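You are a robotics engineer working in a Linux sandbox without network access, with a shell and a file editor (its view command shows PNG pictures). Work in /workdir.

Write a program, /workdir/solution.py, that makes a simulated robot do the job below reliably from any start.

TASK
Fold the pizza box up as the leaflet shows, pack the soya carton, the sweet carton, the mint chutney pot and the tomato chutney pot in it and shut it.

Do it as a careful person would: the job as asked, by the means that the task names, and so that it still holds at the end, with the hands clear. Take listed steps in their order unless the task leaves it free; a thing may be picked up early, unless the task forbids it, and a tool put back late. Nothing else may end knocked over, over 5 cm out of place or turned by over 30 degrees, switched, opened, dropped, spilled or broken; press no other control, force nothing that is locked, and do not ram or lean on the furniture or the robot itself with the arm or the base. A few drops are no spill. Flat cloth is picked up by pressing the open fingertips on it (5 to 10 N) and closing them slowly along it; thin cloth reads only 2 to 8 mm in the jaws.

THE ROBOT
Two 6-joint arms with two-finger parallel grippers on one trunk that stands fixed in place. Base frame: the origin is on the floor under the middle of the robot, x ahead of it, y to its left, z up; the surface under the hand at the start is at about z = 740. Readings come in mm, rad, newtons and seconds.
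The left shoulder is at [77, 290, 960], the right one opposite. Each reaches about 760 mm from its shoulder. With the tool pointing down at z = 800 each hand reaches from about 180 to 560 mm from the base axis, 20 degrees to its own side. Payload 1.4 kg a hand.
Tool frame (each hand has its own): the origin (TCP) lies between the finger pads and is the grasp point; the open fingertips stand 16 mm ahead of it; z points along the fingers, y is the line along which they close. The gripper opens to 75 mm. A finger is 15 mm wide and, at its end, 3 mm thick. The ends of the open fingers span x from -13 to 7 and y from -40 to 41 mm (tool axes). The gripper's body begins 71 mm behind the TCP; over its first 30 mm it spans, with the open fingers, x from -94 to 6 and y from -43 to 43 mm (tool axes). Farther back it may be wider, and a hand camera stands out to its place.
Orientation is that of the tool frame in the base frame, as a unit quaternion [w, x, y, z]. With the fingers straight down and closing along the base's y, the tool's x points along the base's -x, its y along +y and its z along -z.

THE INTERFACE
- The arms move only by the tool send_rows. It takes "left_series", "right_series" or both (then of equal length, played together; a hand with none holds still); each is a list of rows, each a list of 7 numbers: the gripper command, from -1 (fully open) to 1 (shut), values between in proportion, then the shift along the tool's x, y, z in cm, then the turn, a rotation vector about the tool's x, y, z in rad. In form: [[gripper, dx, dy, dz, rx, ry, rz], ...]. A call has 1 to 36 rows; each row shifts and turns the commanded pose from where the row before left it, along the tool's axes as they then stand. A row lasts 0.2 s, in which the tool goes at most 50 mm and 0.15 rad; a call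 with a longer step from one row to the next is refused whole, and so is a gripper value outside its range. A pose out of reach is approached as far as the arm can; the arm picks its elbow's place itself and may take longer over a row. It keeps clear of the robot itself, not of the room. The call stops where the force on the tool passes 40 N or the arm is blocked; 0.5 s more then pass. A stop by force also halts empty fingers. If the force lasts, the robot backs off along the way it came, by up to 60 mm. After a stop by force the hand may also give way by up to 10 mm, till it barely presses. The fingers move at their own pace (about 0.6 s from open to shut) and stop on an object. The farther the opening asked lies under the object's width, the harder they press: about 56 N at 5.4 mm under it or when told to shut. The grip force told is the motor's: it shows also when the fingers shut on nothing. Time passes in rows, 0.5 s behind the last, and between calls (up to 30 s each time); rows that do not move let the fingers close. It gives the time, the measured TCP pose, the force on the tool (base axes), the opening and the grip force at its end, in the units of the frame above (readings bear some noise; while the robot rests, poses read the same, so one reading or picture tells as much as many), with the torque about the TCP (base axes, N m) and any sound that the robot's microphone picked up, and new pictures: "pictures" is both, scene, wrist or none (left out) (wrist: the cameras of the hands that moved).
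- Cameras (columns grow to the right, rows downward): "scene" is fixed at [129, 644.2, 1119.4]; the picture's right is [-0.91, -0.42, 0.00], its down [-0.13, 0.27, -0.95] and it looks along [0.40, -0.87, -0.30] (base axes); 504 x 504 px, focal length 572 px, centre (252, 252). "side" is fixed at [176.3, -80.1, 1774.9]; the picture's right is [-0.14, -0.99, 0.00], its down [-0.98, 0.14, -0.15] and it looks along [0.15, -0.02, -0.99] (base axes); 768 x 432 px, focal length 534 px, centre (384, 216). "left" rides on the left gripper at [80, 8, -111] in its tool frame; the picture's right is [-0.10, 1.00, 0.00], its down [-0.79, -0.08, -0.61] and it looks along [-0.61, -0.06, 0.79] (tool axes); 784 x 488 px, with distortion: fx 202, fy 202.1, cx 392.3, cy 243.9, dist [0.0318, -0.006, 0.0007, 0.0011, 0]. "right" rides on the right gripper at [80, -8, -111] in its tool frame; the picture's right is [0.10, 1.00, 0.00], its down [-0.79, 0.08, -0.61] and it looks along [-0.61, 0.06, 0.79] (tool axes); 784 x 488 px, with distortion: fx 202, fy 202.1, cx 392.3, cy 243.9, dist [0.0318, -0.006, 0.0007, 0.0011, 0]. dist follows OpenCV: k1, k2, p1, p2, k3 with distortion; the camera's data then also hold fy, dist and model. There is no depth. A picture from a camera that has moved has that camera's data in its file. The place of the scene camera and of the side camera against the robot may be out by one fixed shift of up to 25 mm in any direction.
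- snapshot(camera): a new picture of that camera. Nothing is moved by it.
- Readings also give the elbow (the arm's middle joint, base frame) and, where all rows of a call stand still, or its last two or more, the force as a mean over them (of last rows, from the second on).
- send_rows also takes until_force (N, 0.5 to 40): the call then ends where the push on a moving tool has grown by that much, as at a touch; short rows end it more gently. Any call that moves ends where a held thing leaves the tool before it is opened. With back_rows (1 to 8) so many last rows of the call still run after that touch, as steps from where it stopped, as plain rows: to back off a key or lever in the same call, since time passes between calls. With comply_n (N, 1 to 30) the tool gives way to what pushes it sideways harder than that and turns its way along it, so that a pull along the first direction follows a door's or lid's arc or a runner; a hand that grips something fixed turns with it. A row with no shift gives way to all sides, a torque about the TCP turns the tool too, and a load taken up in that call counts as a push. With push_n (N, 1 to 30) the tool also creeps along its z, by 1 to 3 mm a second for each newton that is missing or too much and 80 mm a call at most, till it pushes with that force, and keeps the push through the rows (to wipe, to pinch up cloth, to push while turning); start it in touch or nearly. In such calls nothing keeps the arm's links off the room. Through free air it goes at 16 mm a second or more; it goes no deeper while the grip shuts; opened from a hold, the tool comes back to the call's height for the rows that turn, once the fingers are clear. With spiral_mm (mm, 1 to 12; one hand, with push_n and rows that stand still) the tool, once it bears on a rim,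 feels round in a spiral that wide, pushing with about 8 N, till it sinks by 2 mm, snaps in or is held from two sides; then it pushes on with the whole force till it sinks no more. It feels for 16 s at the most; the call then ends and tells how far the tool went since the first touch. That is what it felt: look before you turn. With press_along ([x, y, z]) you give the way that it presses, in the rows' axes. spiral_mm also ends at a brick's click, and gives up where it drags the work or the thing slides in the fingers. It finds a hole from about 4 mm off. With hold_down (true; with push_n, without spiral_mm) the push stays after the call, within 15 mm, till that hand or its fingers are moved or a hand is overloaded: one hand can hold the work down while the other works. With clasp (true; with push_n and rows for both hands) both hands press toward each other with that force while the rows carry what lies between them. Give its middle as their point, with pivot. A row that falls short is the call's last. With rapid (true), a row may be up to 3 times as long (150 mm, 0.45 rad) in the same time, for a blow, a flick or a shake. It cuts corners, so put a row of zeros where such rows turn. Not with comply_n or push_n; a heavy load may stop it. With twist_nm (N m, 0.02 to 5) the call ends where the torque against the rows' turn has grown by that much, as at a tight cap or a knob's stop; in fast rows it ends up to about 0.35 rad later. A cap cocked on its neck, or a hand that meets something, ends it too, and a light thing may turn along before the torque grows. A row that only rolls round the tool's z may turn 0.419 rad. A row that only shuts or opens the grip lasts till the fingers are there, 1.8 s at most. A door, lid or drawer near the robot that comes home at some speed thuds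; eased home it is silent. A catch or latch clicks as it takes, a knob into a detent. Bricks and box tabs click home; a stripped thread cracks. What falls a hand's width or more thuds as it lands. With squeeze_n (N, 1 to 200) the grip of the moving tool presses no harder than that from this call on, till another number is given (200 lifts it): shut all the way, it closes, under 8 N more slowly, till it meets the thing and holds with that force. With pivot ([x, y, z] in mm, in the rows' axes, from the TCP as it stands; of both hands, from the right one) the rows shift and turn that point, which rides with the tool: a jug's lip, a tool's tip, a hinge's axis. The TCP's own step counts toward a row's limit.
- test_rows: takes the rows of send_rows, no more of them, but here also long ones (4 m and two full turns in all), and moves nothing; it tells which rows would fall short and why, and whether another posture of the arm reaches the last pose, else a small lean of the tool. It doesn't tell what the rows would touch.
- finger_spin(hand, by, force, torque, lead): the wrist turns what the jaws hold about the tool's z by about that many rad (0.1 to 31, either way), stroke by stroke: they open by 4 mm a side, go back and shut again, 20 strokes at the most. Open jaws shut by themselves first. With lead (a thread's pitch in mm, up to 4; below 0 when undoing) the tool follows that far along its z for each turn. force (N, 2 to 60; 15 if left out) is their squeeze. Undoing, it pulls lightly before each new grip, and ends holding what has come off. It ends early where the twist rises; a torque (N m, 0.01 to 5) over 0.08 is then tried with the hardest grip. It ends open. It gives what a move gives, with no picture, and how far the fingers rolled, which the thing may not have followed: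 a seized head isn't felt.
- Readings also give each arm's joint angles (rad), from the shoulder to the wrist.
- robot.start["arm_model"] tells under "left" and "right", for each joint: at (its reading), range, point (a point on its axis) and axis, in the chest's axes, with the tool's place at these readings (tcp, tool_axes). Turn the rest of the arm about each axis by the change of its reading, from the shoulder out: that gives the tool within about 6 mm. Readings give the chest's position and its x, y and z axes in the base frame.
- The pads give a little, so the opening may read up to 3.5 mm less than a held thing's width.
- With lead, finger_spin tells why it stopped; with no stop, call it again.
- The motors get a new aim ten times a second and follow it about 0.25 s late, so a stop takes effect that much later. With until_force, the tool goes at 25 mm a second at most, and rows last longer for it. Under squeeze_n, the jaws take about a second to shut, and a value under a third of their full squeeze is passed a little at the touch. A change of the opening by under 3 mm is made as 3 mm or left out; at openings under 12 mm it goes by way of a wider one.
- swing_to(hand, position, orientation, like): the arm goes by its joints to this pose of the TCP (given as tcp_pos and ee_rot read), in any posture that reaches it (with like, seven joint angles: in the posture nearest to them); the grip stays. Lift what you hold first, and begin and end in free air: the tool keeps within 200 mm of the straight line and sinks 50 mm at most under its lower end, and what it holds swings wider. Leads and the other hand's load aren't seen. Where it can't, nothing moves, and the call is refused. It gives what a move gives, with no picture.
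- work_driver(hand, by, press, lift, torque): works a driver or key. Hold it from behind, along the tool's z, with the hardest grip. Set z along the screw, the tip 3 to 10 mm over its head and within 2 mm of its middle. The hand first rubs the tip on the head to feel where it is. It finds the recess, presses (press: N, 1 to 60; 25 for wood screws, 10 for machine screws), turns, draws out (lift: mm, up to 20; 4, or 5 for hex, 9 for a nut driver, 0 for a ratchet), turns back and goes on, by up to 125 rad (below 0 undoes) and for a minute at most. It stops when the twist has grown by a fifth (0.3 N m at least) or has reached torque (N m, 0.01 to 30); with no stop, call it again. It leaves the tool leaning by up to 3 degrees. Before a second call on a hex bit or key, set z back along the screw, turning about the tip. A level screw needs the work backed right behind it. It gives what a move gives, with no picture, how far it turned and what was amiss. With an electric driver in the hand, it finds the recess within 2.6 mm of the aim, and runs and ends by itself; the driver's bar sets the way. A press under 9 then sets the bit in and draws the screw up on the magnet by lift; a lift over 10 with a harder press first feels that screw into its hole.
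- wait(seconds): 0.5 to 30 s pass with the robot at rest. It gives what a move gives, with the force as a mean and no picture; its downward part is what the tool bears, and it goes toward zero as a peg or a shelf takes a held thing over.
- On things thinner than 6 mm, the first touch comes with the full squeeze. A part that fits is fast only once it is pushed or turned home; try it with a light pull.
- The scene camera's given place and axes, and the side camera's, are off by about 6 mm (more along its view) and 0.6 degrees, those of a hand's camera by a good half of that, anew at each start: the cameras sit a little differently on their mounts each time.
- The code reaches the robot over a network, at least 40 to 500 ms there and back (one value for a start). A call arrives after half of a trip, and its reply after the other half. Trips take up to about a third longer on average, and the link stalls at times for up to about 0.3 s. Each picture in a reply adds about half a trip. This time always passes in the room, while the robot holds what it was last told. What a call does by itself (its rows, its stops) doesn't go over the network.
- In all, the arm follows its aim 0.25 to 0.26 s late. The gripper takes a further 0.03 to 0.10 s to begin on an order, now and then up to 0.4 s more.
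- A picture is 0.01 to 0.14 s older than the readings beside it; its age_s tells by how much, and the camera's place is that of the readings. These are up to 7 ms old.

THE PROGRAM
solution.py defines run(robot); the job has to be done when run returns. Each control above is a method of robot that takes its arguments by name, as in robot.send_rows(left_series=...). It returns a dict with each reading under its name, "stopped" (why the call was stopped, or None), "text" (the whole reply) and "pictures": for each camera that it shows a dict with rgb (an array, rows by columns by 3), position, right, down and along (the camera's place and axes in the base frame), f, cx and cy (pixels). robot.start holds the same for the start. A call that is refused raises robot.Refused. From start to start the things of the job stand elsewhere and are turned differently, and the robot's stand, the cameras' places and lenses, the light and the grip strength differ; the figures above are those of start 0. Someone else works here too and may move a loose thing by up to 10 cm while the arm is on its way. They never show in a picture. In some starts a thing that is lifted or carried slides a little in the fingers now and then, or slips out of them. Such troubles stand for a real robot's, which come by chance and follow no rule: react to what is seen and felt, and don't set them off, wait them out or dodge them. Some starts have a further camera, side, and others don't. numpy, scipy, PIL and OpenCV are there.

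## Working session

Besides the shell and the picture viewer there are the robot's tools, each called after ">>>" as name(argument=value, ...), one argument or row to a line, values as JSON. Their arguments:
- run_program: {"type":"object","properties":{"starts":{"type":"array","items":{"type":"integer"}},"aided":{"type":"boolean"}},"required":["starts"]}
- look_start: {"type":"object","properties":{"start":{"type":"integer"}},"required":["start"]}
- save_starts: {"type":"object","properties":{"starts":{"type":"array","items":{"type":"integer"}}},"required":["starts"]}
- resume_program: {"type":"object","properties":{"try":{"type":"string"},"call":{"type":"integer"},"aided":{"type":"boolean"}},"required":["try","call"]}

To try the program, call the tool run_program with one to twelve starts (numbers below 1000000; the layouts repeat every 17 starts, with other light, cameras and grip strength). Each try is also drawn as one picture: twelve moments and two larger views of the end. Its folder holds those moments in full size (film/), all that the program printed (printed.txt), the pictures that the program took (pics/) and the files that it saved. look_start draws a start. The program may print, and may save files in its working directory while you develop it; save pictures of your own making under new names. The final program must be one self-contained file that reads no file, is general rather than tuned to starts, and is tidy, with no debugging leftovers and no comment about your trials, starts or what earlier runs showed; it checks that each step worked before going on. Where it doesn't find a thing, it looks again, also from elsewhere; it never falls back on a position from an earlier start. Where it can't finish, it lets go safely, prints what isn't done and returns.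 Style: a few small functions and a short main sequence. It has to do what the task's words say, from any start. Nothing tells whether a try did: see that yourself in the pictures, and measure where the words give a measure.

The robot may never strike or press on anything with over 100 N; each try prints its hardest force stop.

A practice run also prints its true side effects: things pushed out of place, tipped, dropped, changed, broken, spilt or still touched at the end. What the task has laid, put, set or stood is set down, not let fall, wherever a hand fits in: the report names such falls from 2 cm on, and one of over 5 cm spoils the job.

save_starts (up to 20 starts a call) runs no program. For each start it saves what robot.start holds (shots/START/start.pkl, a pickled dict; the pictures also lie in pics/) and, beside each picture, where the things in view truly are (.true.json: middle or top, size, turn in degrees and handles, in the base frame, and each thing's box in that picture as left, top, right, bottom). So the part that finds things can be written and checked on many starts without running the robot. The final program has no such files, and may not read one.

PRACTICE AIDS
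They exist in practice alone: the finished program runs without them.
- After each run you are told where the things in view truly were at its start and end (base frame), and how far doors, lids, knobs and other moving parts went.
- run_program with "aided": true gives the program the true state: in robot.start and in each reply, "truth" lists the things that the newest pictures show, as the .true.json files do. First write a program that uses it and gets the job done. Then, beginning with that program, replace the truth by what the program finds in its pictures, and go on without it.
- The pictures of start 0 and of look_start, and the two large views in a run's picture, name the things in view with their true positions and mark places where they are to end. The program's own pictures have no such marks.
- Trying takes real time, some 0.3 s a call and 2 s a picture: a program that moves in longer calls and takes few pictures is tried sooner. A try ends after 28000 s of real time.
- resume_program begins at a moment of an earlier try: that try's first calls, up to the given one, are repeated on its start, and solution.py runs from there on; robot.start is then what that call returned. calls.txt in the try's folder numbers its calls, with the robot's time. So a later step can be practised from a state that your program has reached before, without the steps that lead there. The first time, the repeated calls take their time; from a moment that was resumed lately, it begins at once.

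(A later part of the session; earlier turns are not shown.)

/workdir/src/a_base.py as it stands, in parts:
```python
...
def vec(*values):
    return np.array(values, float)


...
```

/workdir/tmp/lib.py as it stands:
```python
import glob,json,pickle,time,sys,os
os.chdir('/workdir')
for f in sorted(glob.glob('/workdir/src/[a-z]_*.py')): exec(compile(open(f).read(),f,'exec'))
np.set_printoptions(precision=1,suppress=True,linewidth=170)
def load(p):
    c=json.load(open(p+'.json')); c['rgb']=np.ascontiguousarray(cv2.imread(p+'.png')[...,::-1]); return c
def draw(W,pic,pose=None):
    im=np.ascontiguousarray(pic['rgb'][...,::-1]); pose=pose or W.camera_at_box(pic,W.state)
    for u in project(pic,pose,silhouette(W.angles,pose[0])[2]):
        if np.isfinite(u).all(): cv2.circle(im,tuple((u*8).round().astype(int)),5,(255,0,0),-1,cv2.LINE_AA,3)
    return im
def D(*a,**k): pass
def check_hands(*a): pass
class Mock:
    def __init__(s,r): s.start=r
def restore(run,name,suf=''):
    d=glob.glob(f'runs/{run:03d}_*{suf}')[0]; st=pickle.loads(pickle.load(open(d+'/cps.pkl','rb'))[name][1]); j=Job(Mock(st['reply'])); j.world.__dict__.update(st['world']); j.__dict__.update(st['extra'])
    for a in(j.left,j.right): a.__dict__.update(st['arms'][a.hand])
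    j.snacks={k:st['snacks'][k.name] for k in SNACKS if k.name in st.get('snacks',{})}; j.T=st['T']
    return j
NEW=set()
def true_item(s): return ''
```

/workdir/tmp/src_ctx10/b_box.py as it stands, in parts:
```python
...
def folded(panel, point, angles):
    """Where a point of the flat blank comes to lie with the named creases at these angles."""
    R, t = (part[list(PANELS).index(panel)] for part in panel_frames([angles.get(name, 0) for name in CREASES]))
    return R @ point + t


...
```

>>> run_program(
  starts=[13,7,10,2,1,3,5,31],
  aided=true,
)

```text
start 13: the program ran to its end; ended at 807 s after 377 calls; force stops 0; side effects: none; picture: runs/083_start13/film.png
truly, at the start (base frame, mm): pizza box middle [392.0, -180.0, 741.0], turned -172.0 degrees; soya carton middle [381.0, 186.0, 764.0], turned -101.0 degrees; pizza box inside top [393.0, -182.0, 743.0], turned -172.0 degrees; sweet carton middle [459.0, 171.0, 760.0], turned -101.0 degrees; mint chutney pot middle [231.0, 216.0, 763.0], turned -101.0 degrees; tomato chutney pot middle [305.0, 201.0, 763.0], turned -101.0 degrees; snack board middle [344.0, 194.0, 744.0], turned -101.0 degrees; pizza box right front ear middle [266.0, -79.0, 741.0], turned to -0.0 degrees (shut 90.0, open 0.0); pizza box right side middle [282.0, -195.0, 741.0], turned to 0.0 degrees (shut 90.0, open 0.0); pizza box inner wall middle [369.0, -9.0, 741.0], turned to 0.0 degrees (shut 90.0, open 0.0); pizza box front wall middle [376.0, -64.0, 741.0], turned to -0.0 degrees (shut 90.0, open 0.0); pizza box wall top middle [373.0, -36.0, 741.0], turned to -0.0 degrees (shut 90.0, open 0.0); pizza box right back ear middle [298.0, -310.0, 741.0], turned to 0.0 degrees (shut 90.0,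 open 0.0); pizza box left front ear middle [487.0, -48.0, 741.0], turned to -0.0 degrees (shut 90.0, open 0.0); pizza box back wall middle [408.0, -296.0, 741.0], turned to -0.0 degrees (shut 90.0, open 0.0); pizza box left side middle [503.0, -165.0, 741.0], turned to 0.0 degrees (shut 90.0, open 0.0)
truly, at the end (base frame, mm): pizza box middle [375.0, -95.0, 742.0], turned -174.0 degrees; soya carton middle [381.0, 186.0, 764.0], turned -101.0 degrees; pizza box inside top [376.0, -97.0, 743.0], turned -174.0 degrees; sweet carton middle [459.0, 171.0, 760.0], turned -101.0 degrees; mint chutney pot middle [231.0, 216.0, 763.0], turned -101.0 degrees; tomato chutney pot middle [305.0, 201.0, 763.0], turned -101.0 degrees; pizza box right lid wing middle [300.0, -337.0, 742.0], turned to 0.0 degrees (shut 90.0, open 0.0); pizza box lid flap middle [413.0, -428.0, 742.0], turned to 0.1 degrees (shut 90.0, open 0.0); pizza box lid middle [401.0, -322.0, 742.0], turned to -0.1 degrees (shut 90.0, open 0.0); pizza box right back ear middle [327.0, -192.0, 767.0], turned to 85.1 degrees (shut 90.0, open 0.0); pizza box back wall middle [388.0, -211.0, 742.0], turned to 0.0 degrees (shut 90.0, open 0.0); snack board middle [344.0, 194.0, 744.0], turned -101.0 degrees; pizza box left lid wing middle [502.0, -314.0, 742.0], turned to 0.1 degrees (shut 90.0, open 0.0); pizza box left back ear middle [444.0, -177.0, 767.0], turned to 88.9 degrees (shut 90.0, open 0.0); pizza box right side middle [289.0, -105.0, 767.0], turned to 88.3 degrees (shut 90.0, open 0.0); pizza box left side middle [462.0, -85.0, 767.0], turned to 88.3 degrees (shut 90.0, open 0.0)
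truly, parts that move: pizza box right front ear turns from 90 (shut) to 0 (open) degrees: -0 at the start, -10.2 to 159.6 on the way, 89.6 at the end; pizza box right side turns from 90 (shut) to 0 (open) degrees: 0 at the start, 0 to 139.6 on the way, 88.3 at the end; pizza box inner wall turns from 90 (shut) to 0 (open) degrees: 0 at the start, 0 to 109.8 on the way, 108.4 at the end; pizza box front wall turns from 90 (shut) to 0 (open) degrees: -0 at the start, -0 to 90.9 on the way, 89.8 at the end; pizza box wall top turns from 90 (shut) to 0 (open) degrees: -0 at the start, -0 to 98.4 on the way, 69.7 at the end; pizza box right back ear turns from 90 (shut) to 0 (open) degrees: 0 at the start, -10.2 to 158.3 on the way, 85.1 at the end; pizza box left front ear turns from 90 (shut) to 0 (open) degrees: -0 at the start, -14.1 to 170.6 on the way, 89.6 at the end; pizza box back wall turns from 90 (shut) to 0 (open) degrees: -0 at the start, -0.7 to 0.8 on the way, 0 at the end

start 7: the program ran to its end; ended at 1258 s after 526 calls; force stops 0; side effects: none; picture: runs/083_start7/film.png
truly, at the start (base frame, mm): pizza box middle [480.0, -217.0, 741.0], turned 163.0 degrees; soya carton middle [484.0, 93.0, 764.0], turned -85.0 degrees; pizza box inside top [479.0, -219.0, 743.0], turned 163.0 degrees; sweet carton middle [563.0, 100.0, 760.0], turned -85.0 degrees; mint chutney pot middle [332.0, 79.0, 763.0], turned -85.0 degrees; tomato chutney pot middle [406.0, 85.0, 763.0], turned -85.0 degrees; pizza box right side middle [373.0, -185.0, 741.0], turned to 0.0 degrees (shut 90.0, open 0.0); pizza box right back ear middle [339.0, -296.0, 741.0], turned to 0.0 degrees (shut 90.0, open 0.0); pizza box right front ear middle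 [407.0, -72.0, 741.0], turned to -0.0 degrees (shut 90.0, open 0.0); pizza box back wall middle [446.0, -329.0, 741.0], turned to -0.0 degrees (shut 90.0, open 0.0); pizza box front wall middle [513.0, -105.0, 741.0], turned to -0.0 degrees (shut 90.0, open 0.0); pizza box wall top middle [522.0, -78.0, 741.0], turned to -0.0 degrees (shut 90.0, open 0.0); pizza box right lid wing middle [315.0, -409.0, 741.0], turned to 0.0 degrees (shut 90.0, open 0.0); pizza box inner wall middle [530.0, -51.0, 741.0], turned to 0.0 degrees (shut 90.0, open 0.0); pizza box left side middle [586.0, -249.0, 741.0], turned to 0.0 degrees (shut 90.0, open 0.0); pizza box lid middle [414.0, -436.0, 741.0], turned to 0.0 degrees (shut 90.0, open 0.0)
truly, at the end (base frame, mm): pizza box middle [355.0, -58.0, 745.0], turned -179.0 degrees; soya carton middle [398.0, -123.0, 789.0], turned -86.0 degrees; pizza box inside top [355.0, -59.0, 746.0], turned -179.0 degrees; sweet carton middle [565.0, 103.0, 760.0], turned -89.0 degrees; mint chutney pot middle [333.0, 99.0, 763.0], turned -89.0 degrees; tomato chutney pot middle [408.0, 100.0, 763.0], turned -89.0 degrees; pizza box lid flap middle [358.0, -346.0, 848.0], turned to 92.3 degrees (shut 90.0, open 0.0); pizza box right lid wing middle [276.0, -271.0, 815.0], turned to 89.5 degrees (shut 90.0, open 0.0); pizza box lid middle [358.0, -275.0, 795.0], turned to -0.9 degrees (shut 90.0, open 0.0); pizza box left lid wing middle [441.0, -269.0, 815.0], turned to 85.1 degrees (shut 90.0, open 0.0); pizza box right back ear middle [298.0, -149.0, 767.0], turned to 86.1 degrees (shut 90.0, open 0.0); pizza box back wall middle [357.0, -172.0, 752.0], turned to 25.8 degrees (shut 90.0, open 0.0); pizza box left back ear middle [416.0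, -150.0, 767.0], turned to 82.4 degrees (shut 90.0, open 0.0); pizza box right side middle [269.0, -59.0, 770.0], turned to 89.6 degrees (shut 90.0, open 0.0)
truly, parts that move: pizza box right side turns from 90 (shut) to 0 (open) degrees: 0 at the start, 0 to 140.3 on the way, 89.6 at the end; pizza box right back ear turns from 90 (shut) to 0 (open) degrees: 0 at the start, -11.8 to 160.9 on the way, 86.1 at the end; pizza box right front ear turns from 90 (shut) to 0 (open) degrees: -0 at the start, -11.9 to 156.3 on the way, 89.6 at the end; pizza box back wall turns from 90 (shut) to 0 (open) degrees: -0 at the start, -0.2 to 27.9 on the way, 25.8 at the end; pizza box front wall turns from 90 (shut) to 0 (open) degrees: -0 at the start, -0 to 90.9 on the way, 89.4 at the end; pizza box wall top turns from 90 (shut) to 0 (open) degrees: -0 at the start, -0.1 to 97.9 on the way, 90 at the end; pizza box right lid wing turns from 90 (shut) to 0 (open) degrees: 0 at the start, 0 to 157.8 on the way, 89.5 at the end; pizza box inner wall turns from 90 (shut) to 0 (open) degrees: 0 at the start, 0 to 108.2 on the way, 89.2 at the end

start 10: the program ran to its end; ended at 1633 s after 750 calls; force stops 0; side effects: none; picture: runs/083_start10/film.png
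truly, at the start (base frame, mm): pizza box middle [432.0, -262.0, 741.0], turned 174.0 degrees; soya carton middle [418.0, 85.0, 764.0], turned -94.0 degrees; pizza box inside top [432.0, -264.0, 743.0], turned 174.0 degrees; sweet carton middle [497.0, 80.0, 760.0], turned -94.0 degrees; mint chutney pot middle [266.0, 95.0, 763.0], turned -94.0 degrees; tomato chutney pot middle [341.0, 90.0, 763.0], turned -94.0 degrees; pizza box right side middle [321.0, -251.0, 741.0], turned to 0.0 degrees (shut 90.0, open 0.0); snack board middle [380.0, 88.0, 744.0], turned -94.0 degrees; pizza box right front ear middle [334.0, -134.0, 741.0], turned to -0.0 degrees (shut 90.0, open 0.0); pizza box front wall middle [445.0, -146.0, 741.0], turned to -0.0 degrees (shut 90.0, open 0.0); pizza box right back ear middle [309.0, -366.0, 741.0], turned to 0.0 degrees (shut 90.0, open 0.0); pizza box wall top middle [448.0, -118.0, 741.0], turned to -0.0 degrees (shut 90.0, open 0.0); pizza box inner wall middle [451.0, -90.0, 741.0], turned to 0.0 degrees (shut 90.0, open 0.0); pizza box back wall middle [420.0, -379.0, 741.0], turned to -0.0 degrees (shut 90.0, open 0.0); pizza box left side middle [543.0, -274.0, 741.0], turned to 0.0 degrees (shut 90.0, open 0.0); pizza box left front ear middle [556.0, -157.0, 741.0], turned to -0.0 degrees (shut 90.0, open 0.0)
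truly, at the end (base frame, mm): pizza box middle [389.0, -70.0, 741.0], turned 179.0 degrees; soya carton middle [429.0, -87.0, 759.0], turned -91.0 degrees; pizza box inside top [389.0, -72.0, 743.0], turned 179.0 degrees; sweet carton middle [354.0, -111.0, 755.0], turned 0.0 degrees; mint chutney pot middle [263.0, 101.0, 763.0], turned -92.0 degrees; tomato chutney pot middle [338.0, 98.0, 763.0], turned -92.0 degrees; pizza box lid flap middle [386.0, -357.0, 853.0], turned to 89.6 degrees (shut 90.0, open 0.0); pizza box right lid wing middle [304.0, -280.0, 818.0], turned to 87.3 degrees (shut 90.0, open 0.0); snack board middle [378.0, 97.0, 744.0], turned -92.0 degrees; pizza box wall top middle [390.0, 18.0, 791.0], turned to 91.0 degrees (shut 90.0, open 0.0); pizza box lid middle [387.0, -286.0, 798.0], turned to -1.6 degrees (shut 90.0, open 0.0); pizza box right front ear middle [333.0, 19.0, 767.0], turned to 89.6 degrees (shut 90.0, open 0.0); pizza box front wall middle [390.0, 22.0, 767.0], turned to 89.4 degrees (shut 90.0, open 0.0); pizza box inner wall middle [390.0, 14.0, 767.0], turned to 88.2 degrees (shut 90.0, open 0.0); pizza box left front ear middle [448.0, 18.0, 767.0], turned to 89.6 degrees (shut 90.0, open 0.0); pizza box left lid wing middle [471.0, -282.0, 818.0], turned to 84.7 degrees (shut 90.0, open 0.0)
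truly, parts that move: pizza box right side turns from 90 (shut) to 0 (open) degrees: 0 at the start, 0 to 140.3 on the way, 89.3 at the end; pizza box right front ear turns from 90 (shut) to 0 (open) degrees: -0 at the start, -11.1 to 156.8 on the way, 89.6 at the end; pizza box front wall turns from 90 (shut) to 0 (open) degrees: -0 at the start, -0 to 91 on the way, 89.4 at the end; pizza box right back ear turns from 90 (shut) to 0 (open) degrees: 0 at the start, -11.1 to 159 on the way, 82.7 at the end; pizza box wall top turns from 90 (shut) to 0 (open) degrees: -0 at the start, -0 to 98 on the way, 91 at the end; pizza box inner wall turns from 90 (shut) to 0 (open) degrees: 0 at the start, 0 to 109.1 on the way, 88.2 at the end; pizza box back wall turns from 90 (shut) to 0 (open) degrees: -0 at the start, -0.5 to 72.6 on the way, 25.7 at the end; pizza box left side turns from 90 (shut) to 0 (open) degrees: 0 at the start, 0 to 140.7 on the way, 89.2 at the end

start 2: the program ran to its end; ended at 1292 s after 655 calls; force stops 1, the hardest at 40 N; side effects: none; picture: runs/083_start2/film.png
truly, at the start (base frame, mm): pizza box middle [366.0, 5.0, 741.0], turned 162.0 degrees; soya carton middle [419.0, 304.0, 764.0], turned -80.0 degrees; pizza box inside top [366.0, 3.0, 743.0], turned 162.0 degrees; sweet carton middle [497.0, 318.0, 760.0], turned -80.0 degrees; mint chutney pot middle [268.0, 277.0, 763.0], turned -80.0 degrees; tomato chutney pot middle [342.0, 290.0, 763.0], turned -80.0 degrees; pizza box right side middle [260.0, 39.0, 741.0], turned to 0.0 degrees (shut 90.0, open 0.0); pizza box right back ear middle [224.0, -71.0, 741.0], turned to 0.0 degrees (shut 90.0, open 0.0); pizza box back wall middle [330.0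, -106.0, 741.0], turned to -0.0 degrees (shut 90.0, open 0.0); snack board middle [382.0, 297.0, 744.0], turned -80.0 degrees; pizza box right front ear middle [296.0, 151.0, 741.0], turned to -0.0 degrees (shut 90.0, open 0.0); pizza box front wall middle [402.0, 116.0, 741.0], turned to -0.0 degrees (shut 90.0, open 0.0); pizza box right lid wing middle [198.0, -184.0, 741.0], turned to 0.0 degrees (shut 90.0, open 0.0); pizza box wall top middle [411.0, 143.0, 741.0], turned to -0.0 degrees (shut 90.0, open 0.0); pizza box left side middle [472.0, -30.0, 741.0], turned to 0.0 degrees (shut 90.0, open 0.0); pizza box lid middle [296.0, -212.0, 741.0], turned to 0.0 degrees (shut 90.0, open 0.0)
truly, at the end (base frame, mm): pizza box middle [355.0, -71.0, 741.0], turned -175.0 degrees; soya carton middle [401.0, -87.0, 759.0], turned -85.0 degrees; pizza box inside top [355.0, -72.0, 743.0], turned -175.0 degrees; sweet carton middle [330.0, -128.0, 755.0], turned 11.0 degrees; mint chutney pot middle [349.0, -10.0, 763.0], turned -16.0 degrees; tomato chutney pot middle [313.0, -79.0, 763.0], turned 171.0 degrees; snack board middle [382.0, 297.0, 744.0], turned -80.0 degrees; pizza box right back ear middle [304.0, -164.0, 767.0], turned to 89.8 degrees (shut 90.0, open 0.0); pizza box back wall middle [363.0, -162.0, 767.0], turned to 90.3 degrees (shut 90.0, open 0.0); pizza box left back ear middle [422.0, -153.0, 767.0], turned to 89.8 degrees (shut 90.0, open 0.0); pizza box right lid wing middle [273.0, -80.0, 771.0], turned to 87.8 degrees (shut 90.0, open 0.0); pizza box right side middle [269.0, -78.0, 767.0], turned to 89.2 degrees (shut 90.0, open 0.0); pizza box lid middle [356.0, -75.0, 791.0], turned to 90.1 degrees (shut 90.0, open 0.0)
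truly, parts that move: pizza box right side turns from 90 (shut) to 0 (open) degrees: 0 at the start, 0 to 137.6 on the way, 89.2 at the end; pizza box right back ear turns from 90 (shut) to 0 (open) degrees: 0 at the start, -5.8 to 157.8 on the way, 89.8 at the end; pizza box back wall turns from 90 (shut) to 0 (open) degrees: -0 at the start, -1.5 to 90.3 on the way, 90.3 at the end; pizza box right front ear turns from 90 (shut) to 0 (open) degrees: -0 at the start, -5.9 to 152.5 on the way, 89.6 at the end; pizza box front wall turns from 90 (shut) to 0 (open) degrees: -0 at the start, -0 to 90.7 on the way, 89.5 at the end; pizza box right lid wing turns from 90 (shut) to 0 (open) degrees: 0 at the start, 0 to 155.5 on the way, 87.8 at the end; pizza box wall top turns from 90 (shut) to 0 (open) degrees: -0 at the start, -0 to 98.3 on the way, 82.9 at the end; pizza box left side turns from 90 (shut) to 0 (open) degrees: 0 at the start, 0 to 141.6 on the way, 89.2 at the end

start 1: the program ran to its end; ended at 960 s after 511 calls; force stops 0; side effects: none; picture: runs/083_start1/film.png
truly, at the start (base frame, mm): pizza box middle [392.0, -124.0, 741.0], turned -151.0 degrees; soya carton middle [434.0, 197.0, 764.0], turned -94.0 degrees; pizza box inside top [393.0, -125.0, 743.0], turned -151.0 degrees; sweet carton middle [513.0, 191.0, 760.0], turned -94.0 degrees; mint chutney pot middle [281.0, 206.0, 763.0], turned -94.0 degrees; tomato chutney pot middle [356.0, 202.0, 763.0], turned -94.0 degrees; pizza box right front ear middle [238.0, -76.0, 741.0], turned to -0.0 degrees (shut 90.0, open 0.0); pizza box front wall middle [336.0, -22.0, 741.0], turned to -0.0 degrees (shut 90.0, open 0.0); pizza box wall top middle [322.0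, 3.0, 741.0], turned to 0.0 degrees (shut 90.0, open 0.0); pizza box inner wall middle [308.0, 27.0, 741.0], turned to 0.0 degrees (shut 90.0, open 0.0); snack board middle [396.0, 199.0, 744.0], turned -94.0 degrees; pizza box right side middle [295.0, -178.0, 741.0], turned to -0.0 degrees (shut 90.0, open 0.0); pizza box left front ear middle [433.0, 33.0, 741.0], turned to -0.0 degrees (shut 90.0, open 0.0); pizza box left side middle [490.0, -70.0, 741.0], turned to 0.0 degrees (shut 90.0, open 0.0); pizza box right back ear middle [352.0, -280.0, 741.0], turned to 0.0 degrees (shut 90.0, open 0.0); pizza box back wall middle [449.0, -226.0, 741.0], turned to -0.0 degrees (shut 90.0, open 0.0)
truly, at the end (base frame, mm): pizza box middle [438.0, -160.0, 742.0], turned -177.0 degrees; soya carton middle [434.0, 197.0, 764.0], turned -94.0 degrees; pizza box inside top [439.0, -162.0, 743.0], turned -177.0 degrees; sweet carton middle [513.0, 191.0, 760.0], turned -94.0 degrees; mint chutney pot middle [281.0, 206.0, 763.0], turned -94.0 degrees; tomato chutney pot middle [356.0, 202.0, 763.0], turned -94.0 degrees; pizza box left side middle [529.0, -156.0, 766.0], turned to 80.0 degrees (shut 90.0, open 0.0); pizza box left back ear middle [506.0, -248.0, 771.0], turned to 84.8 degrees (shut 90.0, open 0.0); pizza box left front ear middle [496.0, -70.0, 771.0], turned to 90.6 degrees (shut 90.0, open 0.0); pizza box inner wall middle [432.0, -37.0, 808.0], turned to 39.9 degrees (shut 90.0, open 0.0); pizza box wall top middle [432.0, -33.0, 781.0], turned to 14.9 degrees (shut 90.0, open 0.0); pizza box front wall middle [433.0, -52.0, 760.0], turned to 47.0 degrees (shut 90.0, open 0.0); pizza box back wall middle [444.0, -277.0, 742.0], turned to -0.0 degrees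 (shut 90.0, open 0.0); pizza box right back ear middle [378.0, -257.0, 772.0], turned to 79.7 degrees (shut 90.0, open 0.0); pizza box right front ear middle [370.0, -72.0, 773.0], turned to 82.5 degrees (shut 90.0, open 0.0); pizza box right side middle [346.0, -165.0, 766.0], turned to 76.2 degrees (shut 90.0, open 0.0)
truly, parts that move: pizza box right front ear turns from 90 (shut) to 0 (open) degrees: -0 at the start, -8.7 to 155.7 on the way, 82.5 at the end; pizza box front wall turns from 90 (shut) to 0 (open) degrees: -0 at the start, -0 to 90.7 on the way, 47 at the end; pizza box wall top turns from 90 (shut) to 0 (open) degrees: 0 at the start, -8.4 to 98.4 on the way, 14.9 at the end; pizza box inner wall turns from 90 (shut) to 0 (open) degrees: 0 at the start, 0 to 109.1 on the way, 39.9 at the end; pizza box right side turns from 90 (shut) to 0 (open) degrees: -0 at the start, -0 to 138.9 on the way, 76.2 at the end; pizza box left front ear turns from 90 (shut) to 0 (open) degrees: -0 at the start, -11.8 to 170 on the way, 90.6 at the end; pizza box left side turns from 90 (shut) to 0 (open) degrees: 0 at the start, 0 to 140.7 on the way, 80 at the end; pizza box right back ear turns from 90 (shut) to 0 (open) degrees: 0 at the start, -8.7 to 155.3 on the way, 79.7 at the end

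start 3: the program ran to its end; ended at 1192 s after 637 calls; force stops 0; side effects: none; picture: runs/083_start3/film.png
truly, at the start (base frame, mm): pizza box middle [412.0, -172.0, 741.0], turned -166.0 degrees; soya carton middle [458.0, 156.0, 764.0], turned -88.0 degrees; pizza box inside top [413.0, -173.0, 743.0], turned -166.0 degrees; sweet carton middle [537.0, 159.0, 760.0], turned -88.0 degrees; mint chutney pot middle [305.0, 152.0, 763.0], turned -88.0 degrees; tomato chutney pot middle [380.0, 154.0, 763.0], turned -88.0 degrees; pizza box right front ear middle [276.0, -84.0, 741.0], turned to -0.0 degrees (shut 90.0, open 0.0); pizza box front wall middle [385.0, -58.0, 741.0], turned to -0.0 degrees (shut 90.0, open 0.0); pizza box wall top middle [378.0, -30.0, 741.0], turned to -0.0 degrees (shut 90.0, open 0.0); pizza box inner wall middle [372.0, -3.0, 741.0], turned to 0.0 degrees (shut 90.0, open 0.0); pizza box right side middle [304.0, -198.0, 741.0], turned to 0.0 degrees (shut 90.0, open 0.0); pizza box left front ear middle [493.0, -31.0, 741.0], turned to -0.0 degrees (shut 90.0, open 0.0); pizza box left side middle [521.0, -145.0, 741.0], turned to 0.0 degrees (shut 90.0, open 0.0); pizza box right back ear middle [331.0, -311.0, 741.0], turned to 0.0 degrees (shut 90.0, open 0.0); pizza box back wall middle [440.0, -285.0, 741.0], turned to -0.0 degrees (shut 90.0, open 0.0); snack board middle [420.0, 155.0, 744.0], turned -88.0 degrees
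truly, at the end (base frame, mm): pizza box middle [355.0, -77.0, 741.0], turned -177.0 degrees; soya carton middle [399.0, -95.0, 759.0], turned -87.0 degrees; pizza box inside top [355.0, -79.0, 743.0], turned -177.0 degrees; sweet carton middle [322.0, -125.0, 755.0], turned 3.0 degrees; mint chutney pot middle [348.0, -27.0, 758.0], turned -77.0 degrees; tomato chutney pot middle [308.0, -84.0, 758.0], turned -166.0 degrees; pizza box right back ear middle [301.0, -168.0, 767.0], turned to 90.0 degrees (shut 90.0, open 0.0); pizza box back wall middle [359.0, -168.0, 767.0], turned to 90.5 degrees (shut 90.0, open 0.0); pizza box left back ear middle [418.0, -162.0, 767.0], turned to 90.7 degrees (shut 90.0, open 0.0); pizza box right lid wing middle [273.0, -83.0, 769.0], turned to 87.9 degrees (shut 90.0, open 0.0); snack board middle [420.0, 155.0, 744.0], turned -88.0 degrees; pizza box right side middle [269.0, -81.0, 767.0], turned to 89.4 degrees (shut 90.0, open 0.0); pizza box lid middle [356.0, -82.0, 788.0], turned to 91.7 degrees (shut 90.0, open 0.0)
truly, parts that move: pizza box right front ear turns from 90 (shut) to 0 (open) degrees: -0 at the start, -21.5 to 155.7 on the way, 89.6 at the end; pizza box front wall turns from 90 (shut) to 0 (open) degrees: -0 at the start, -0 to 90.9 on the way, 89.4 at the end; pizza box wall top turns from 90 (shut) to 0 (open) degrees: -0 at the start, -0 to 98.5 on the way, 89.7 at the end; pizza box inner wall turns from 90 (shut) to 0 (open) degrees: 0 at the start, 0 to 109.2 on the way, 89.4 at the end; pizza box right side turns from 90 (shut) to 0 (open) degrees: 0 at the start, 0 to 144.4 on the way, 89.4 at the end; pizza box left front ear turns from 90 (shut) to 0 (open) degrees: -0 at the start, -11.4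 to 172 on the way, 89.6 at the end; pizza box left side turns from 90 (shut) to 0 (open) degrees: 0 at the start, -0.1 to 140.4 on the way, 89.5 at the end; pizza box right back ear turns from 90 (shut) to 0 (open) degrees: 0 at the start, -21.5 to 161.4 on the way, 90 at the end

start 5: the program ran to its end; ended at 1420 s after 724 calls; force stops 0; side effects: none; picture: runs/083_start5/film.png
truly, at the start (base frame, mm): pizza box middle [357.0, -129.0, 741.0], turned 171.0 degrees; soya carton middle [404.0, 201.0, 764.0], turned -118.0 degrees; pizza box inside top [357.0, -131.0, 743.0], turned 171.0 degrees; sweet carton middle [474.0, 165.0, 760.0], turned -118.0 degrees; mint chutney pot middle [269.0, 272.0, 763.0], turned -118.0 degrees; tomato chutney pot middle [335.0, 238.0, 763.0], turned -118.0 degrees; snack board middle [371.0, 219.0, 744.0], turned -118.0 degrees; pizza box right front ear middle [265.0, 4.0, 741.0], turned to -0.0 degrees (shut 90.0, open 0.0); pizza box right side middle [247.0, -112.0, 741.0], turned to 0.0 degrees (shut 90.0, open 0.0); pizza box front wall middle [375.0, -14.0, 741.0], turned to -0.0 degrees (shut 90.0, open 0.0); pizza box wall top middle [379.0, 14.0, 741.0], turned to -0.0 degrees (shut 90.0, open 0.0); pizza box inner wall middle [384.0, 42.0, 741.0], turned to 0.0 degrees (shut 90.0, open 0.0); pizza box right back ear middle [229.0, -227.0, 741.0], turned to 0.0 degrees (shut 90.0, open 0.0); pizza box back wall middle [339.0, -245.0, 741.0], turned to -0.0 degrees (shut 90.0, open 0.0); pizza box left front ear middle [485.0, -30.0, 741.0], turned to -0.0 degrees (shut 90.0, open 0.0); pizza box left side middle [468.0, -146.0, 741.0], turned to 0.0 degrees (shut 90.0, open 0.0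)
truly, at the end (base frame, mm): pizza box middle [363.0, -27.0, 741.0], turned -177.0 degrees; soya carton middle [406.0, -39.0, 759.0], turned 90.0 degrees; pizza box inside top [363.0, -28.0, 743.0], turned -177.0 degrees; sweet carton middle [330.0, -72.0, 755.0], turned -178.0 degrees; mint chutney pot middle [269.0, 272.0, 763.0], turned -118.0 degrees; tomato chutney pot middle [335.0, 238.0, 763.0], turned -118.0 degrees; pizza box wall top middle [358.0, 62.0, 792.0], turned to 85.4 degrees (shut 90.0, open 0.0); pizza box inner wall middle [359.0, 58.0, 767.0], turned to 93.8 degrees (shut 90.0, open 0.0); pizza box front wall middle [358.0, 65.0, 767.0], turned to 89.4 degrees (shut 90.0, open 0.0); pizza box left front ear middle [416.0, 65.0, 767.0], turned to 89.8 degrees (shut 90.0, open 0.0); pizza box right front ear middle [301.0, 59.0, 767.0], turned to 89.6 degrees (shut 90.0, open 0.0); pizza box left side middle [450.0, -22.0, 767.0], turned to 88.9 degrees (shut 90.0, open 0.0); pizza box right side middle [276.0, -31.0, 767.0], turned to 88.9 degrees (shut 90.0, open 0.0); pizza box lid flap middle [379.0, -319.0, 840.0], turned to 90.0 degrees (shut 90.0, open 0.0); pizza box left back ear middle [427.0, -110.0, 767.0], turned to 92.2 degrees (shut 90.0, open 0.0); pizza box right back ear middle [309.0, -123.0, 767.0], turned to 80.0 degrees (shut 90.0, open 0.0)
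truly, parts that move: pizza box right front ear turns from 90 (shut) to 0 (open) degrees: -0 at the start, -21.2 to 153.3 on the way, 89.6 at the end; pizza box right side turns from 90 (shut) to 0 (open) degrees: 0 at the start, 0 to 144.2 on the way, 88.9 at the end; pizza box front wall turns from 90 (shut) to 0 (open) degrees: -0 at the start, -0 to 90.7 on the way, 89.4 at the end; pizza box wall top turns from 90 (shut) to 0 (open) degrees: -0 at the start, -0 to 98.3 on the way, 85.4 at the end; pizza box inner wall turns from 90 (shut) to 0 (open) degrees: 0 at the start, 0 to 109.3 on the way, 93.8 at the end; pizza box right back ear turns from 90 (shut) to 0 (open) degrees: 0 at the start, -21.1 to 153.1 on the way, 80 at the end; pizza box back wall turns from 90 (shut) to 0 (open) degrees: -0 at the start, -1.1 to 20.6 on the way, 20.6 at the end; pizza box left front ear turns from 90 (shut) to 0 (open) degrees: -0 at the start, -12.7 to 168.3 on the way, 89.8 at the end

start 31: the program ran to its end; ended at 1245 s after 558 calls; force stops 0; side effects: checked towel was pushed out of place; snack box right side is still touched; snack box right front ear is still touched; picture: runs/083_start31/film.png
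truly, at the start (base frame, mm): pizza box middle [427.0, -91.0, 742.0], turned -151.0 degrees; soya carton middle [456.0, 227.0, 764.0], turned -108.0 degrees; pizza box inside top [427.0, -92.0, 743.0], turned -151.0 degrees; sweet carton middle [531.0, 202.0, 760.0], turned -108.0 degrees; mint chutney pot middle [310.0, 276.0, 763.0], turned -108.0 degrees; tomato chutney pot middle [382.0, 252.0, 763.0], turned -108.0 degrees; pizza box right front ear middle [272.0, -43.0, 742.0], turned to 0.0 degrees (shut 90.0, open 0.0); pizza box right side middle [329.0, -146.0, 742.0], turned to 0.1 degrees (shut 90.0, open 0.0); pizza box front wall middle [369.0, 11.0, 742.0], turned to -0.0 degrees (shut 90.0, open 0.0); pizza box wall top middle [355.0, 36.0, 742.0], turned to 0.0 degrees (shut 90.0, open 0.0); pizza box inner wall middle [342.0, 60.0, 742.0], turned to 0.0 degrees (shut 90.0, open 0.0); snack board middle [420.0, 239.0, 744.0], turned -108.0 degrees; pizza box right back ear middle [386.0, -247.0, 742.0], turned to -0.0 degrees (shut 90.0, open 0.0); pizza box left front ear middle [466.0, 66.0, 742.0], turned to -0.0 degrees (shut 90.0, open 0.0); pizza box left side middle [524.0, -36.0, 742.0], turned to -0.0 degrees (shut 90.0, open 0.0); pizza box back wall middle [484.0, -192.0, 742.0], turned to 0.6 degrees (shut 90.0, open 0.0)
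truly, at the end (base frame, mm): pizza box middle [394.0, -179.0, 741.0], turned -174.0 degrees; soya carton middle [456.0, 227.0, 764.0], turned -108.0 degrees; pizza box inside top [394.0, -180.0, 743.0], turned -174.0 degrees; sweet carton middle [531.0, 202.0, 760.0], turned -108.0 degrees; mint chutney pot middle [310.0, 276.0, 763.0], turned -108.0 degrees; tomato chutney pot middle [382.0, 252.0, 763.0], turned -108.0 degrees; pizza box right front ear middle [328.0, -97.0, 767.0], turned to 90.0 degrees (shut 90.0, open 0.0); pizza box right back ear middle [345.0, -272.0, 767.0], turned to 90.9 degrees (shut 90.0, open 0.0); pizza box right side middle [308.0, -188.0, 767.0], turned to 89.7 degrees (shut 90.0, open 0.0); pizza box front wall middle [381.0, -64.0, 748.0], turned to 16.1 degrees (shut 90.0, open 0.0); pizza box wall top middle [379.0, -38.0, 758.0], turned to 31.9 degrees (shut 90.0, open 0.0); pizza box inner wall middle [378.0, -33.0, 785.0], turned to 36.9 degrees (shut 90.0, open 0.0); pizza box back wall middle [407.0, -295.0, 742.0], turned to 0.3 degrees (shut 90.0, open 0.0); pizza box left front ear middle [445.0, -83.0, 770.0], turned to 86.6 degrees (shut 90.0, open 0.0); pizza box left back ear middle [466.0, -263.0, 770.0], turned to 82.8 degrees (shut 90.0, open 0.0); pizza box left side middle [484.0, -169.0, 766.0], turned to 81.9 degrees (shut 90.0, open 0.0)
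truly, parts that move: pizza box right front ear turns from 90 (shut) to 0 (open) degrees: 0 at the start, -6.2 to 159.3 on the way, 90 at the end; pizza box right side turns from 90 (shut) to 0 (open) degrees: 0.1 at the start, 0.1 to 138.2 on the way, 89.7 at the end; pizza box front wall turns from 90 (shut) to 0 (open) degrees: -0 at the start, -0 to 90.8 on the way, 16.1 at the end; pizza box wall top turns from 90 (shut) to 0 (open) degrees: 0 at the start, -8.5 to 98.4 on the way, 31.9 at the end; pizza box inner wall turns from 90 (shut) to 0 (open) degrees: 0 at the start, 0 to 110.8 on the way, 36.9 at the end; pizza box right back ear turns from 90 (shut) to 0 (open) degrees: -0 at the start, -6.2 to 167.9 on the way, 90.9 at the end; pizza box left front ear turns from 90 (shut) to 0 (open) degrees: -0 at the start, -15.2 to 165.2 on the way, 86.6 at the end; pizza box left side turns from 90 (shut) to 0 (open) degrees: -0 at the start, -0.1 to 142 on the way, 81.9 at the end
```

```bash
cd /workdir && sed -i 's/look \[0-9\]+ /look [0-9\\\/]+ /' sm && for s in 13 1 31; do S=start$s X='roll \[|shove' W=90 ./sm 83 4 5 | cut -c1-1500; done; for s in 7 10 2 3 5; do S=start$s X='roll \[|shove' W=80 ./sm 83 4 5; done
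```

```text
083_start13
229 ==4 t540|254 jam [61 -82 16] 19 29 inner=75 top=88 s-=89|257 jam [59 -82 14] 17 34 inner=87 top=79|261 pinch [59 -86 3] 8 52 inner=110 top=70 fe-=90|271 press 22 [67 -86 23] [-0 -0 25] s+=88 inner=108 @369,-99,186|274 press 27 [68 -86 20] [-0 -0 28]|277 press 27 [68 -86 20] [-1 1 29]|280 press 32 [69 -86 21] [-2 1 33]|283 press 34 [69 -86 21] [-2 1 35]|287 MISHAP the tabs do not click home|288 L front:92 top:88 inner:90 s+:90 fe+:86 s-:87 fe-:92|295 pinch [67 -88 13] 8 38 top=72|301 press 22 [73 -91 23] [-2 1 24] top=70 @376,-93,186|304 press 27 [75 -92 20] [-2 1 30]|307 press 27 [75 -92 21] [-1 1 29]|310 press 32 [75 -92 22] [-0 0 33]|313 press 34 [75 -91 22] [-0 0 37]|317 MISHAP the tabs do not click home|318 L|324 pinch [57 -87 15] 8 38 top=72|330 press 22 [62 -89 22] [-1 0 24] top=70|333 press 27 [63 -90 20] [0 -0 28]|336 press 27 [64 -90 20] [-0 0 28]|339 press 32 [64 -89 20] [0 1 33]|342 press 34 [63 -89 21] [-1 1 35]|346 MISHAP the tabs do not click home|347 L|355 pinch [56 -85 17] 8 38 top=72|361 press 22 [61 -85 23] [-1 1 25] top=70 @375,-96,186|364 press 27 [63 -85 20] [-1 -0 29]|367 press 27 [63 -85 20] [-1 1 30]|370 press 32 [63 -84 21] [1 -0 35]|373 press 34 [62 -84 21] [-0 1 37]|377 MISHAP the tabs do not click home|EXC Stuck('the tabs do not click home') ['experiment:1760', 'persist:1644', 'lock_front:15|377 end t=807|

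083_start1
242 ==4 t514|253 L @397,-179,185|280 pinch [57 -86 18] 8 33 top=72 inner=108 fe-=90 s-=88|291 press 22 [58 -87 21] [-1 0 25] top=70 s+=88 @371,-100,185|294 press 27 [59 -87 19] [0 0 28]|297 press 27 [60 -87 19] [-0 0 28]|300 press 32 [59 -86 19] [-1 1 33] @373,-100,186|303 press 34 [59 -86 19] [2 -0 34]|307 MISHAP the tabs do not click home fe+=84 front=52 top=51 inner=60 s+=82 fe-=88 s-=81 @|308 L front:56 top:90 inner:89 s+:84 fe+:90 s-:81 fe-:90|317 L @390,-178,184| ## stopped 343 row 1 (left hand): the held thing left the tool; the commanded pose is now|346 pinch [63 -87 28] 5 36 fe+=90 front=90 top=-8 inner=16 fe-=90|346 MISHAP the front wall does not roll over|353 L front:49 top:32 inner:23 fe+=82 front=50 top=14 inner=40 s+=76 s-=80 @410,-174,184|373 L s-=77 @421,-168,185|387 L s-=76|401 L s-=71 @426,-167,185|415 L s-=69 @429,-166,184|429 L s-=67 @431,-166,184|448 L s-=80 @413,-171,185|467 L front=49| ## stopped 496 row 2 (left hand): the held thing left the tool; the commanded pose is now| ## stopped 498 row 1 (left hand): the held thing left the tool; the commanded pose is now|501 pinch [65 -89 27] 5 36 fe+=90 front=90 top=-7 inner=15|501 MISHAP the front wall does not roll over|508 L front:46 top:31 inner:25 fe+=82 front=47 top=15 inner=40 s+=76 @438,-160,183|511 MISHAP the right hand fell short|EXC Stopped('the right hand fell short') ['experiment:1760', 'persist:1644', 'lock_front:1|511 end t=960|

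083_start31
372 ==4 t891|380 L @401,-173,185|403 jam [56 -82 18] 20 35 front=89 top=93 inner=68 s-=90|406 jam [55 -82 14] 20 39 top=91 inner=71|410 pinch [56 -86 8] 8 36 front=90 top=69 inner=111 s-=88|422 press 22 [60 -85 21] [0 0 24] s+=88 inner=108 @380,-94,186|425 press 27 [61 -87 19] [-0 -0 27]|428 press 27 [62 -86 19] [-0 0 27]|431 press 32 [62 -85 20] [-0 0 32] top=70|434 press 34 [61 -85 21] [2 -1 34]|438 MISHAP the tabs do not click home fe+=86 s+=82 front=52 top=51 inner=60 fe-=86 s-=83 @|439 L front:60 top:90 inner:89 s+:83 fe+:90 s-:84 fe-:89|452 L @405,-175,185|476 pinch [63 -87 27] 5 35 fe+=90 front=90 top=-8 inner=17 fe-=90|476 MISHAP the front wall does not roll over|483 L front:47 top:34 inner:23 fe+=85 s+=74 front=49 top=14 inner=40 fe-=87 @399,-176,186|510 jam [65 -114 9] 47 36 front=24 inner=46|513 jam [65 -115 6] 49 39 fe+=74 front=16 top=82 inner=43|516 jam [64 -116 6] 46 58 fe+=66 front=12 top=88 inner=33|519 pinch [63 -116 6] 45 34 fe+=64 front=10|519 MISHAP the front wall does not roll over|526 L front:27 top:40 inner:37 fe+=67 s+=74 front=19 top=43 inner=39 @399,-180,186|558 pinch [58 -88 9] 2 36 fe+=90 front=16|558 MISHAP the front wall does not roll over|EXC Stuck('the front wall does not roll over') ['experiment:1760', 'persist:1644', 'lock_f|558 end t=1245|

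083_start7
280 ==4 t682|287 L @387,-176,186|309 pinch [60 -87 14] 8 52 front=90 top=72 inner=108 s-=88| ## 317 heard : click, click|319 press 22 [61 -89 21] [-2 0 26] s+=90 top=90 inner=89 s-=89 fe-=91 @364,-91,1|324 L front:92 top:89 inner:89 s+:95 fe+:85 s-:86 fe-:90 fe-=90|324 ==5 t786|

083_start10
311 ==4 t667|319 L front=42 @393,-169,187|345 jam [59 -82 15] 20 32 top=90 inner=73 s-=89 @392,-171,187|348 jam [58 -82 14] 19 38 top=85 inner=79|352 pinch [58 -87 5] 8 52 front=90 top=72 inner=109| ## 362 heard : click, click|362 press 22 [61 -87 20] [-2 0 25] s+=89 top=91 inner=88 @369,-87,188|367 L front:92 top:89 inner:90 s+:91 fe+:86 s-:88 fe-:90|367 ==5 t774|

083_start2
264 ==4 t563|272 L @384,-171,186|301 jam [57 -83 18] 19 30 top=90 s-=89 inner=71 fe-=90|304 jam [57 -82 17] 18 44 top=85 inner=78|308 pinch [57 -87 11] 8 51 top=70 s-=88 inner=110| ## stopped 318 row 1 (left hand): the force on the tool passed its limit at 40 |318 press 22 [54 -86 22] [0 -0 1] s+=88 inner=106 @368,-95,186|321 press 27 [54 -85 23] [-0 -0 5] inner=108|324 press 27 [53 -84 22] [1 -2 4] top=77 inner=102| ## 325 heard : click, click|327 press 32 [53 -84 22] [-2 1 10] top=82 inner=97 @370,-96,187|329 MISHAP the left hand fell short @376,-111,186|333 L front:92 top:87 inner:90 s+:92 fe+:85 s-:87 fe-:87|335 L|335 ==5 t688|

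083_start3
301 ==4 t585|324 jam [60 -85 15] 13 22 front=90 top=71 inner=102 fe-=91 s-=88|328 pinch [60 -88 12] 8 49 inner=109 fe-=90|339 press 22 [61 -90 22] [-0 -0 24] inner=106 s+=88 @357,-95,185|342 press 27 [63 -91 19] [-1 0 31]|345 press 27 [63 -92 20] [-1 0 30] inner=107|348 press 32 [63 -92 20] [2 -0 34]|351 press 34 [63 -92 21] [0 -0 37]|355 MISHAP the tabs do not click home|356 L front:91 top:88 inner:90 s+:89 fe+:85 s-:88 fe-:93|367 pinch [59 -87 17] 8 36 top=72 inner=108 @359,-97,185| ## 373 heard : click, click|373 press 22 [61 -88 20] [-1 0 24] top=90 inner=90 s+=89 s-=89|378 L front=89|378 ==5 t710|

083_start5
303 ==4 t634|315 L @401,-176,184|335 jam [57 -81 17] 20 29 top=93 inner=67 s-=90|338 jam [57 -80 14] 19 50 top=86 inner=77|342 pinch [58 -85 7] 8 49 front=90 top=71 inner=109 s-=88| ## 350 heard : click, click|352 press 22 [67 -85 21] [-0 -0 24] top=90 inner=89 fe-=91 s-=89 @386,-98,186|357 L front:92 top:87 inner:89 s+:92 fe+:85 s-:87 fe-:87 fe-=90|357 ==5 t733|
```

```bash
cd /workdir && cat > tmp/tabs.py <<'E'
exec(open('/workdir/tmp/lib.py').read())
for a in sys.argv[1:]:
    run,st,n0,n1=map(int,a.split(':')); T={}; print('\n'+a,end=' ')
    for e in pickle.load(open(f'runs/{run:03d}_start{st}/log.pkl','rb')):
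        r=e['r']; new=[t['name'][10:] for t in r.get('truth') or []]; T.update({t['name'][10:]:t.get('now') for t in r.get('truth') or []})
        if n0<=e['n']<=n1 and 'left_force' in r:
            A=dict(front=T['front wall'],top=T['wall top'],inner=T['inner wall']); p=folded('inner',vec(0,-199,0),A)
            print('w%.1f g%.0f F%.0f:%.1f,%.1f%s%s'%(r['left_gripper_width'],r['left_grip_force'],r['left_force'][2],p[1]+84.8,p[2],'' if {'front wall','wall top','inner wall'}<=set(new) else '?','!' if r.get('heard') else ''),end=' | ')
E
python3 tmp/tabs.py 83:13:260:277 83:13:294:304 83:1:279:306 83:7:308:321 83:10:351:363 83:3:327:342 83:3:366:374 83:5:341:353
```

```text
83:13:260:277 w8.4 g52 F3:-0.6,3.1 | w8.4 g52 F4:-0.6,3.1 | w8.4 g51 F5:-0.5,3.1 | w8.4 g52 F5:-0.6,3.1 | w8.4 g52 F4:-0.6,3.1 | w8.4 g52 F6:-0.6,3.1 | w8.4 g51 F-1:-0.6,3.1 | w11.3 g0 F-1:1.2,3.3 | w11.3 g0 F0:1.3,3.3 | w11.3 g0 F26:1.3,3.2 | w9.7 g30 F25:1.3,3.3 | w14.6 g0 F25:1.2,3.2 | w14.6 g0 F29:1.3,3.2 | w9.7 g31 F28:1.2,3.3 | w13.5 g0 F29:1.2,3.2 | w13.5 g0 F28:1.2,3.2 | w9.7 g27 F30:1.2,3.3 | w13.5 g0 F29:1.2,3.2 | 
83:13:294:304 w8.6 g36 F0:-0.5,3.0 | w8.6 g38 F0:-0.5,3.0 | w8.6 g38 F1:-0.5,3.0 | w16.5 g0 F0:1.1,3.3 | w10.5 g0 F0:1.2,3.3 | w10.8 g1 F26:1.3,3.3 | w9.7 g22 F26:1.3,3.3 | w13.8 g0 F25:1.2,3.2 | w13.8 g0 F29:1.3,3.2 | w9.7 g26 F28:1.3,3.3 | w13.5 g0 F30:1.2,3.3 | 
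83:1:279:306 w8.7 g33 F2:-0.4,3.0 | w8.7 g33 F1:-0.4,3.0 | w8.7 g32 F1:-0.5,3.0 | w8.7 g33 F0:-0.5,3.0 | w8.7 g33 F3:-0.5,3.0 | w8.7 g33 F2:-0.4,3.0 | w8.7 g32 F-1:-0.4,3.0 | w8.7 g33 F-1:-0.5,3.0 | w10.8 g0 F-1:1.1,3.3 | w10.8 g1 F0:1.9,3.3 | w11.2 g3 F25:1.9,3.3 | w9.6 g21 F25:0.8,3.3 | w13.6 g0 F25:0.8,3.2 | w13.6 g0 F29:0.9,3.2 | w9.6 g30 F29:0.9,3.3 | w13.6 g0 F28:0.9,3.2 | w13.6 g0 F29:0.9,3.2 | w9.6 g29 F28:0.8,3.3 | w14.6 g0 F28:0.8,3.2 | w14.6 g0 F33:0.9,3.2 | w9.6 g23 F34:0.9,3.3 | w13.6 g0 F33:0.9,3.3 | w13.6 g0 F36:0.9,3.3 | w9.6 g30 F35:0.9,3.3 | w13.6 g0 F34:0.9,3.2 | w13.6 g0 F-1:1.1,3.3 | w44.6 g0 F-1:37.1,29.8 | w75.0 g0 F0:12.2,62.5 | 
83:7:308:321 w8.8 g29 F-0:-0.4,3.0 | w8.5 g52 F0:-0.5,3.0 | w8.5 g52 F0:-0.6,3.0 | w8.5 g52 F-1:-0.5,3.0 | w8.5 g52 F-1:-0.5,3.0 | w8.5 g52 F0:-0.5,3.0 | w8.5 g51 F-1:-0.5,3.0 | w11.4 g0 F-0:0.7,2.8 | w11.4 g0 F1:0.7,2.7 | w11.4 g0 F25:0.7,0.9! | w9.0 g32 F26:-0.4,0.9 | w13.9 g0 F26:0.5,0.8 | w14.0 g0 F-2:0.7,1.0 | w45.2 g0 F-1:0.7,1.0 | 
83:10:351:363 w8.5 g52 F7:-0.6,3.0 | w8.5 g53 F5:-0.6,3.0 | w8.5 g53 F7:-0.5,3.0 | w8.5 g53 F7:-0.6,3.0 | w8.5 g53 F4:-0.6,3.0 | w8.5 g54 F6:-0.6,3.0 | w8.5 g53 F-2:-0.6,3.0 | w11.5 g0 F-1:1.1,3.3 | w11.5 g0 F1:1.2,3.3 | w11.5 g0 F25:1.3,3.2 | w9.6 g26 F26:0.8,3.3 | w13.3 g0 F26:0.7,0.8! | w13.7 g0 F-0:0.7,0.9 | 
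83:3:327:342 w8.4 g50 F8:-0.5,3.1 | w8.4 g50 F8:-0.5,3.1 | w8.4 g50 F4:-0.4,3.1 | w8.4 g50 F8:-0.4,3.1 | w8.4 g50 F6:-0.5,3.1 | w8.4 g50 F6:-0.5,3.1 | w8.4 g50 F-1:-0.5,3.1 | w8.4 g50 F0:-0.5,3.1 | w11.6 g4 F-1:2.0,3.3 | w11.3 g6 F1:2.7,3.4 | w11.2 g6 F26:2.5,3.3 | w10.8 g21 F26:2.3,3.3 | w13.8 g0 F25:2.4,3.2 | w13.6 g0 F28:2.4,3.2 | w10.4 g22 F30:2.3,3.3 | w14.2 g0 F32:2.2,3.3 | 
83:3:366:374 w8.7 g33 F1:-0.5,2.9 | w8.6 g37 F1:-0.5,3.0 | w8.6 g36 F0:-0.5,3.0 | w10.6 g0 F0:1.1,3.3 | w10.7 g0 F0:1.3,3.3 | w10.8 g1 F26:1.2,3.3 | w9.7 g30 F26:1.0,3.3 | w14.4 g0 F24:0.7,0.9! | w14.5 g0 F-2:0.8,1.0 | 
83:5:341:353 w8.5 g50 F5:-0.5,3.1 | w8.5 g50 F5:-0.5,3.1 | w8.5 g50 F6:-0.5,3.1 | w8.5 g50 F4:-0.5,3.0 | w8.5 g50 F2:-0.5,3.0 | w8.5 g49 F4:-0.5,3.0 | w8.5 g50 F-1:-0.5,3.0 | w11.5 g0 F-0:1.2,3.3 | w10.8 g0 F1:0.7,2.8 | w11.0 g1 F25:0.8,0.9! | w9.0 g31 F26:-0.4,0.9 | w14.0 g0 F25:0.7,0.9 | w14.0 g0 F-2:0.7,0.9 | 
```

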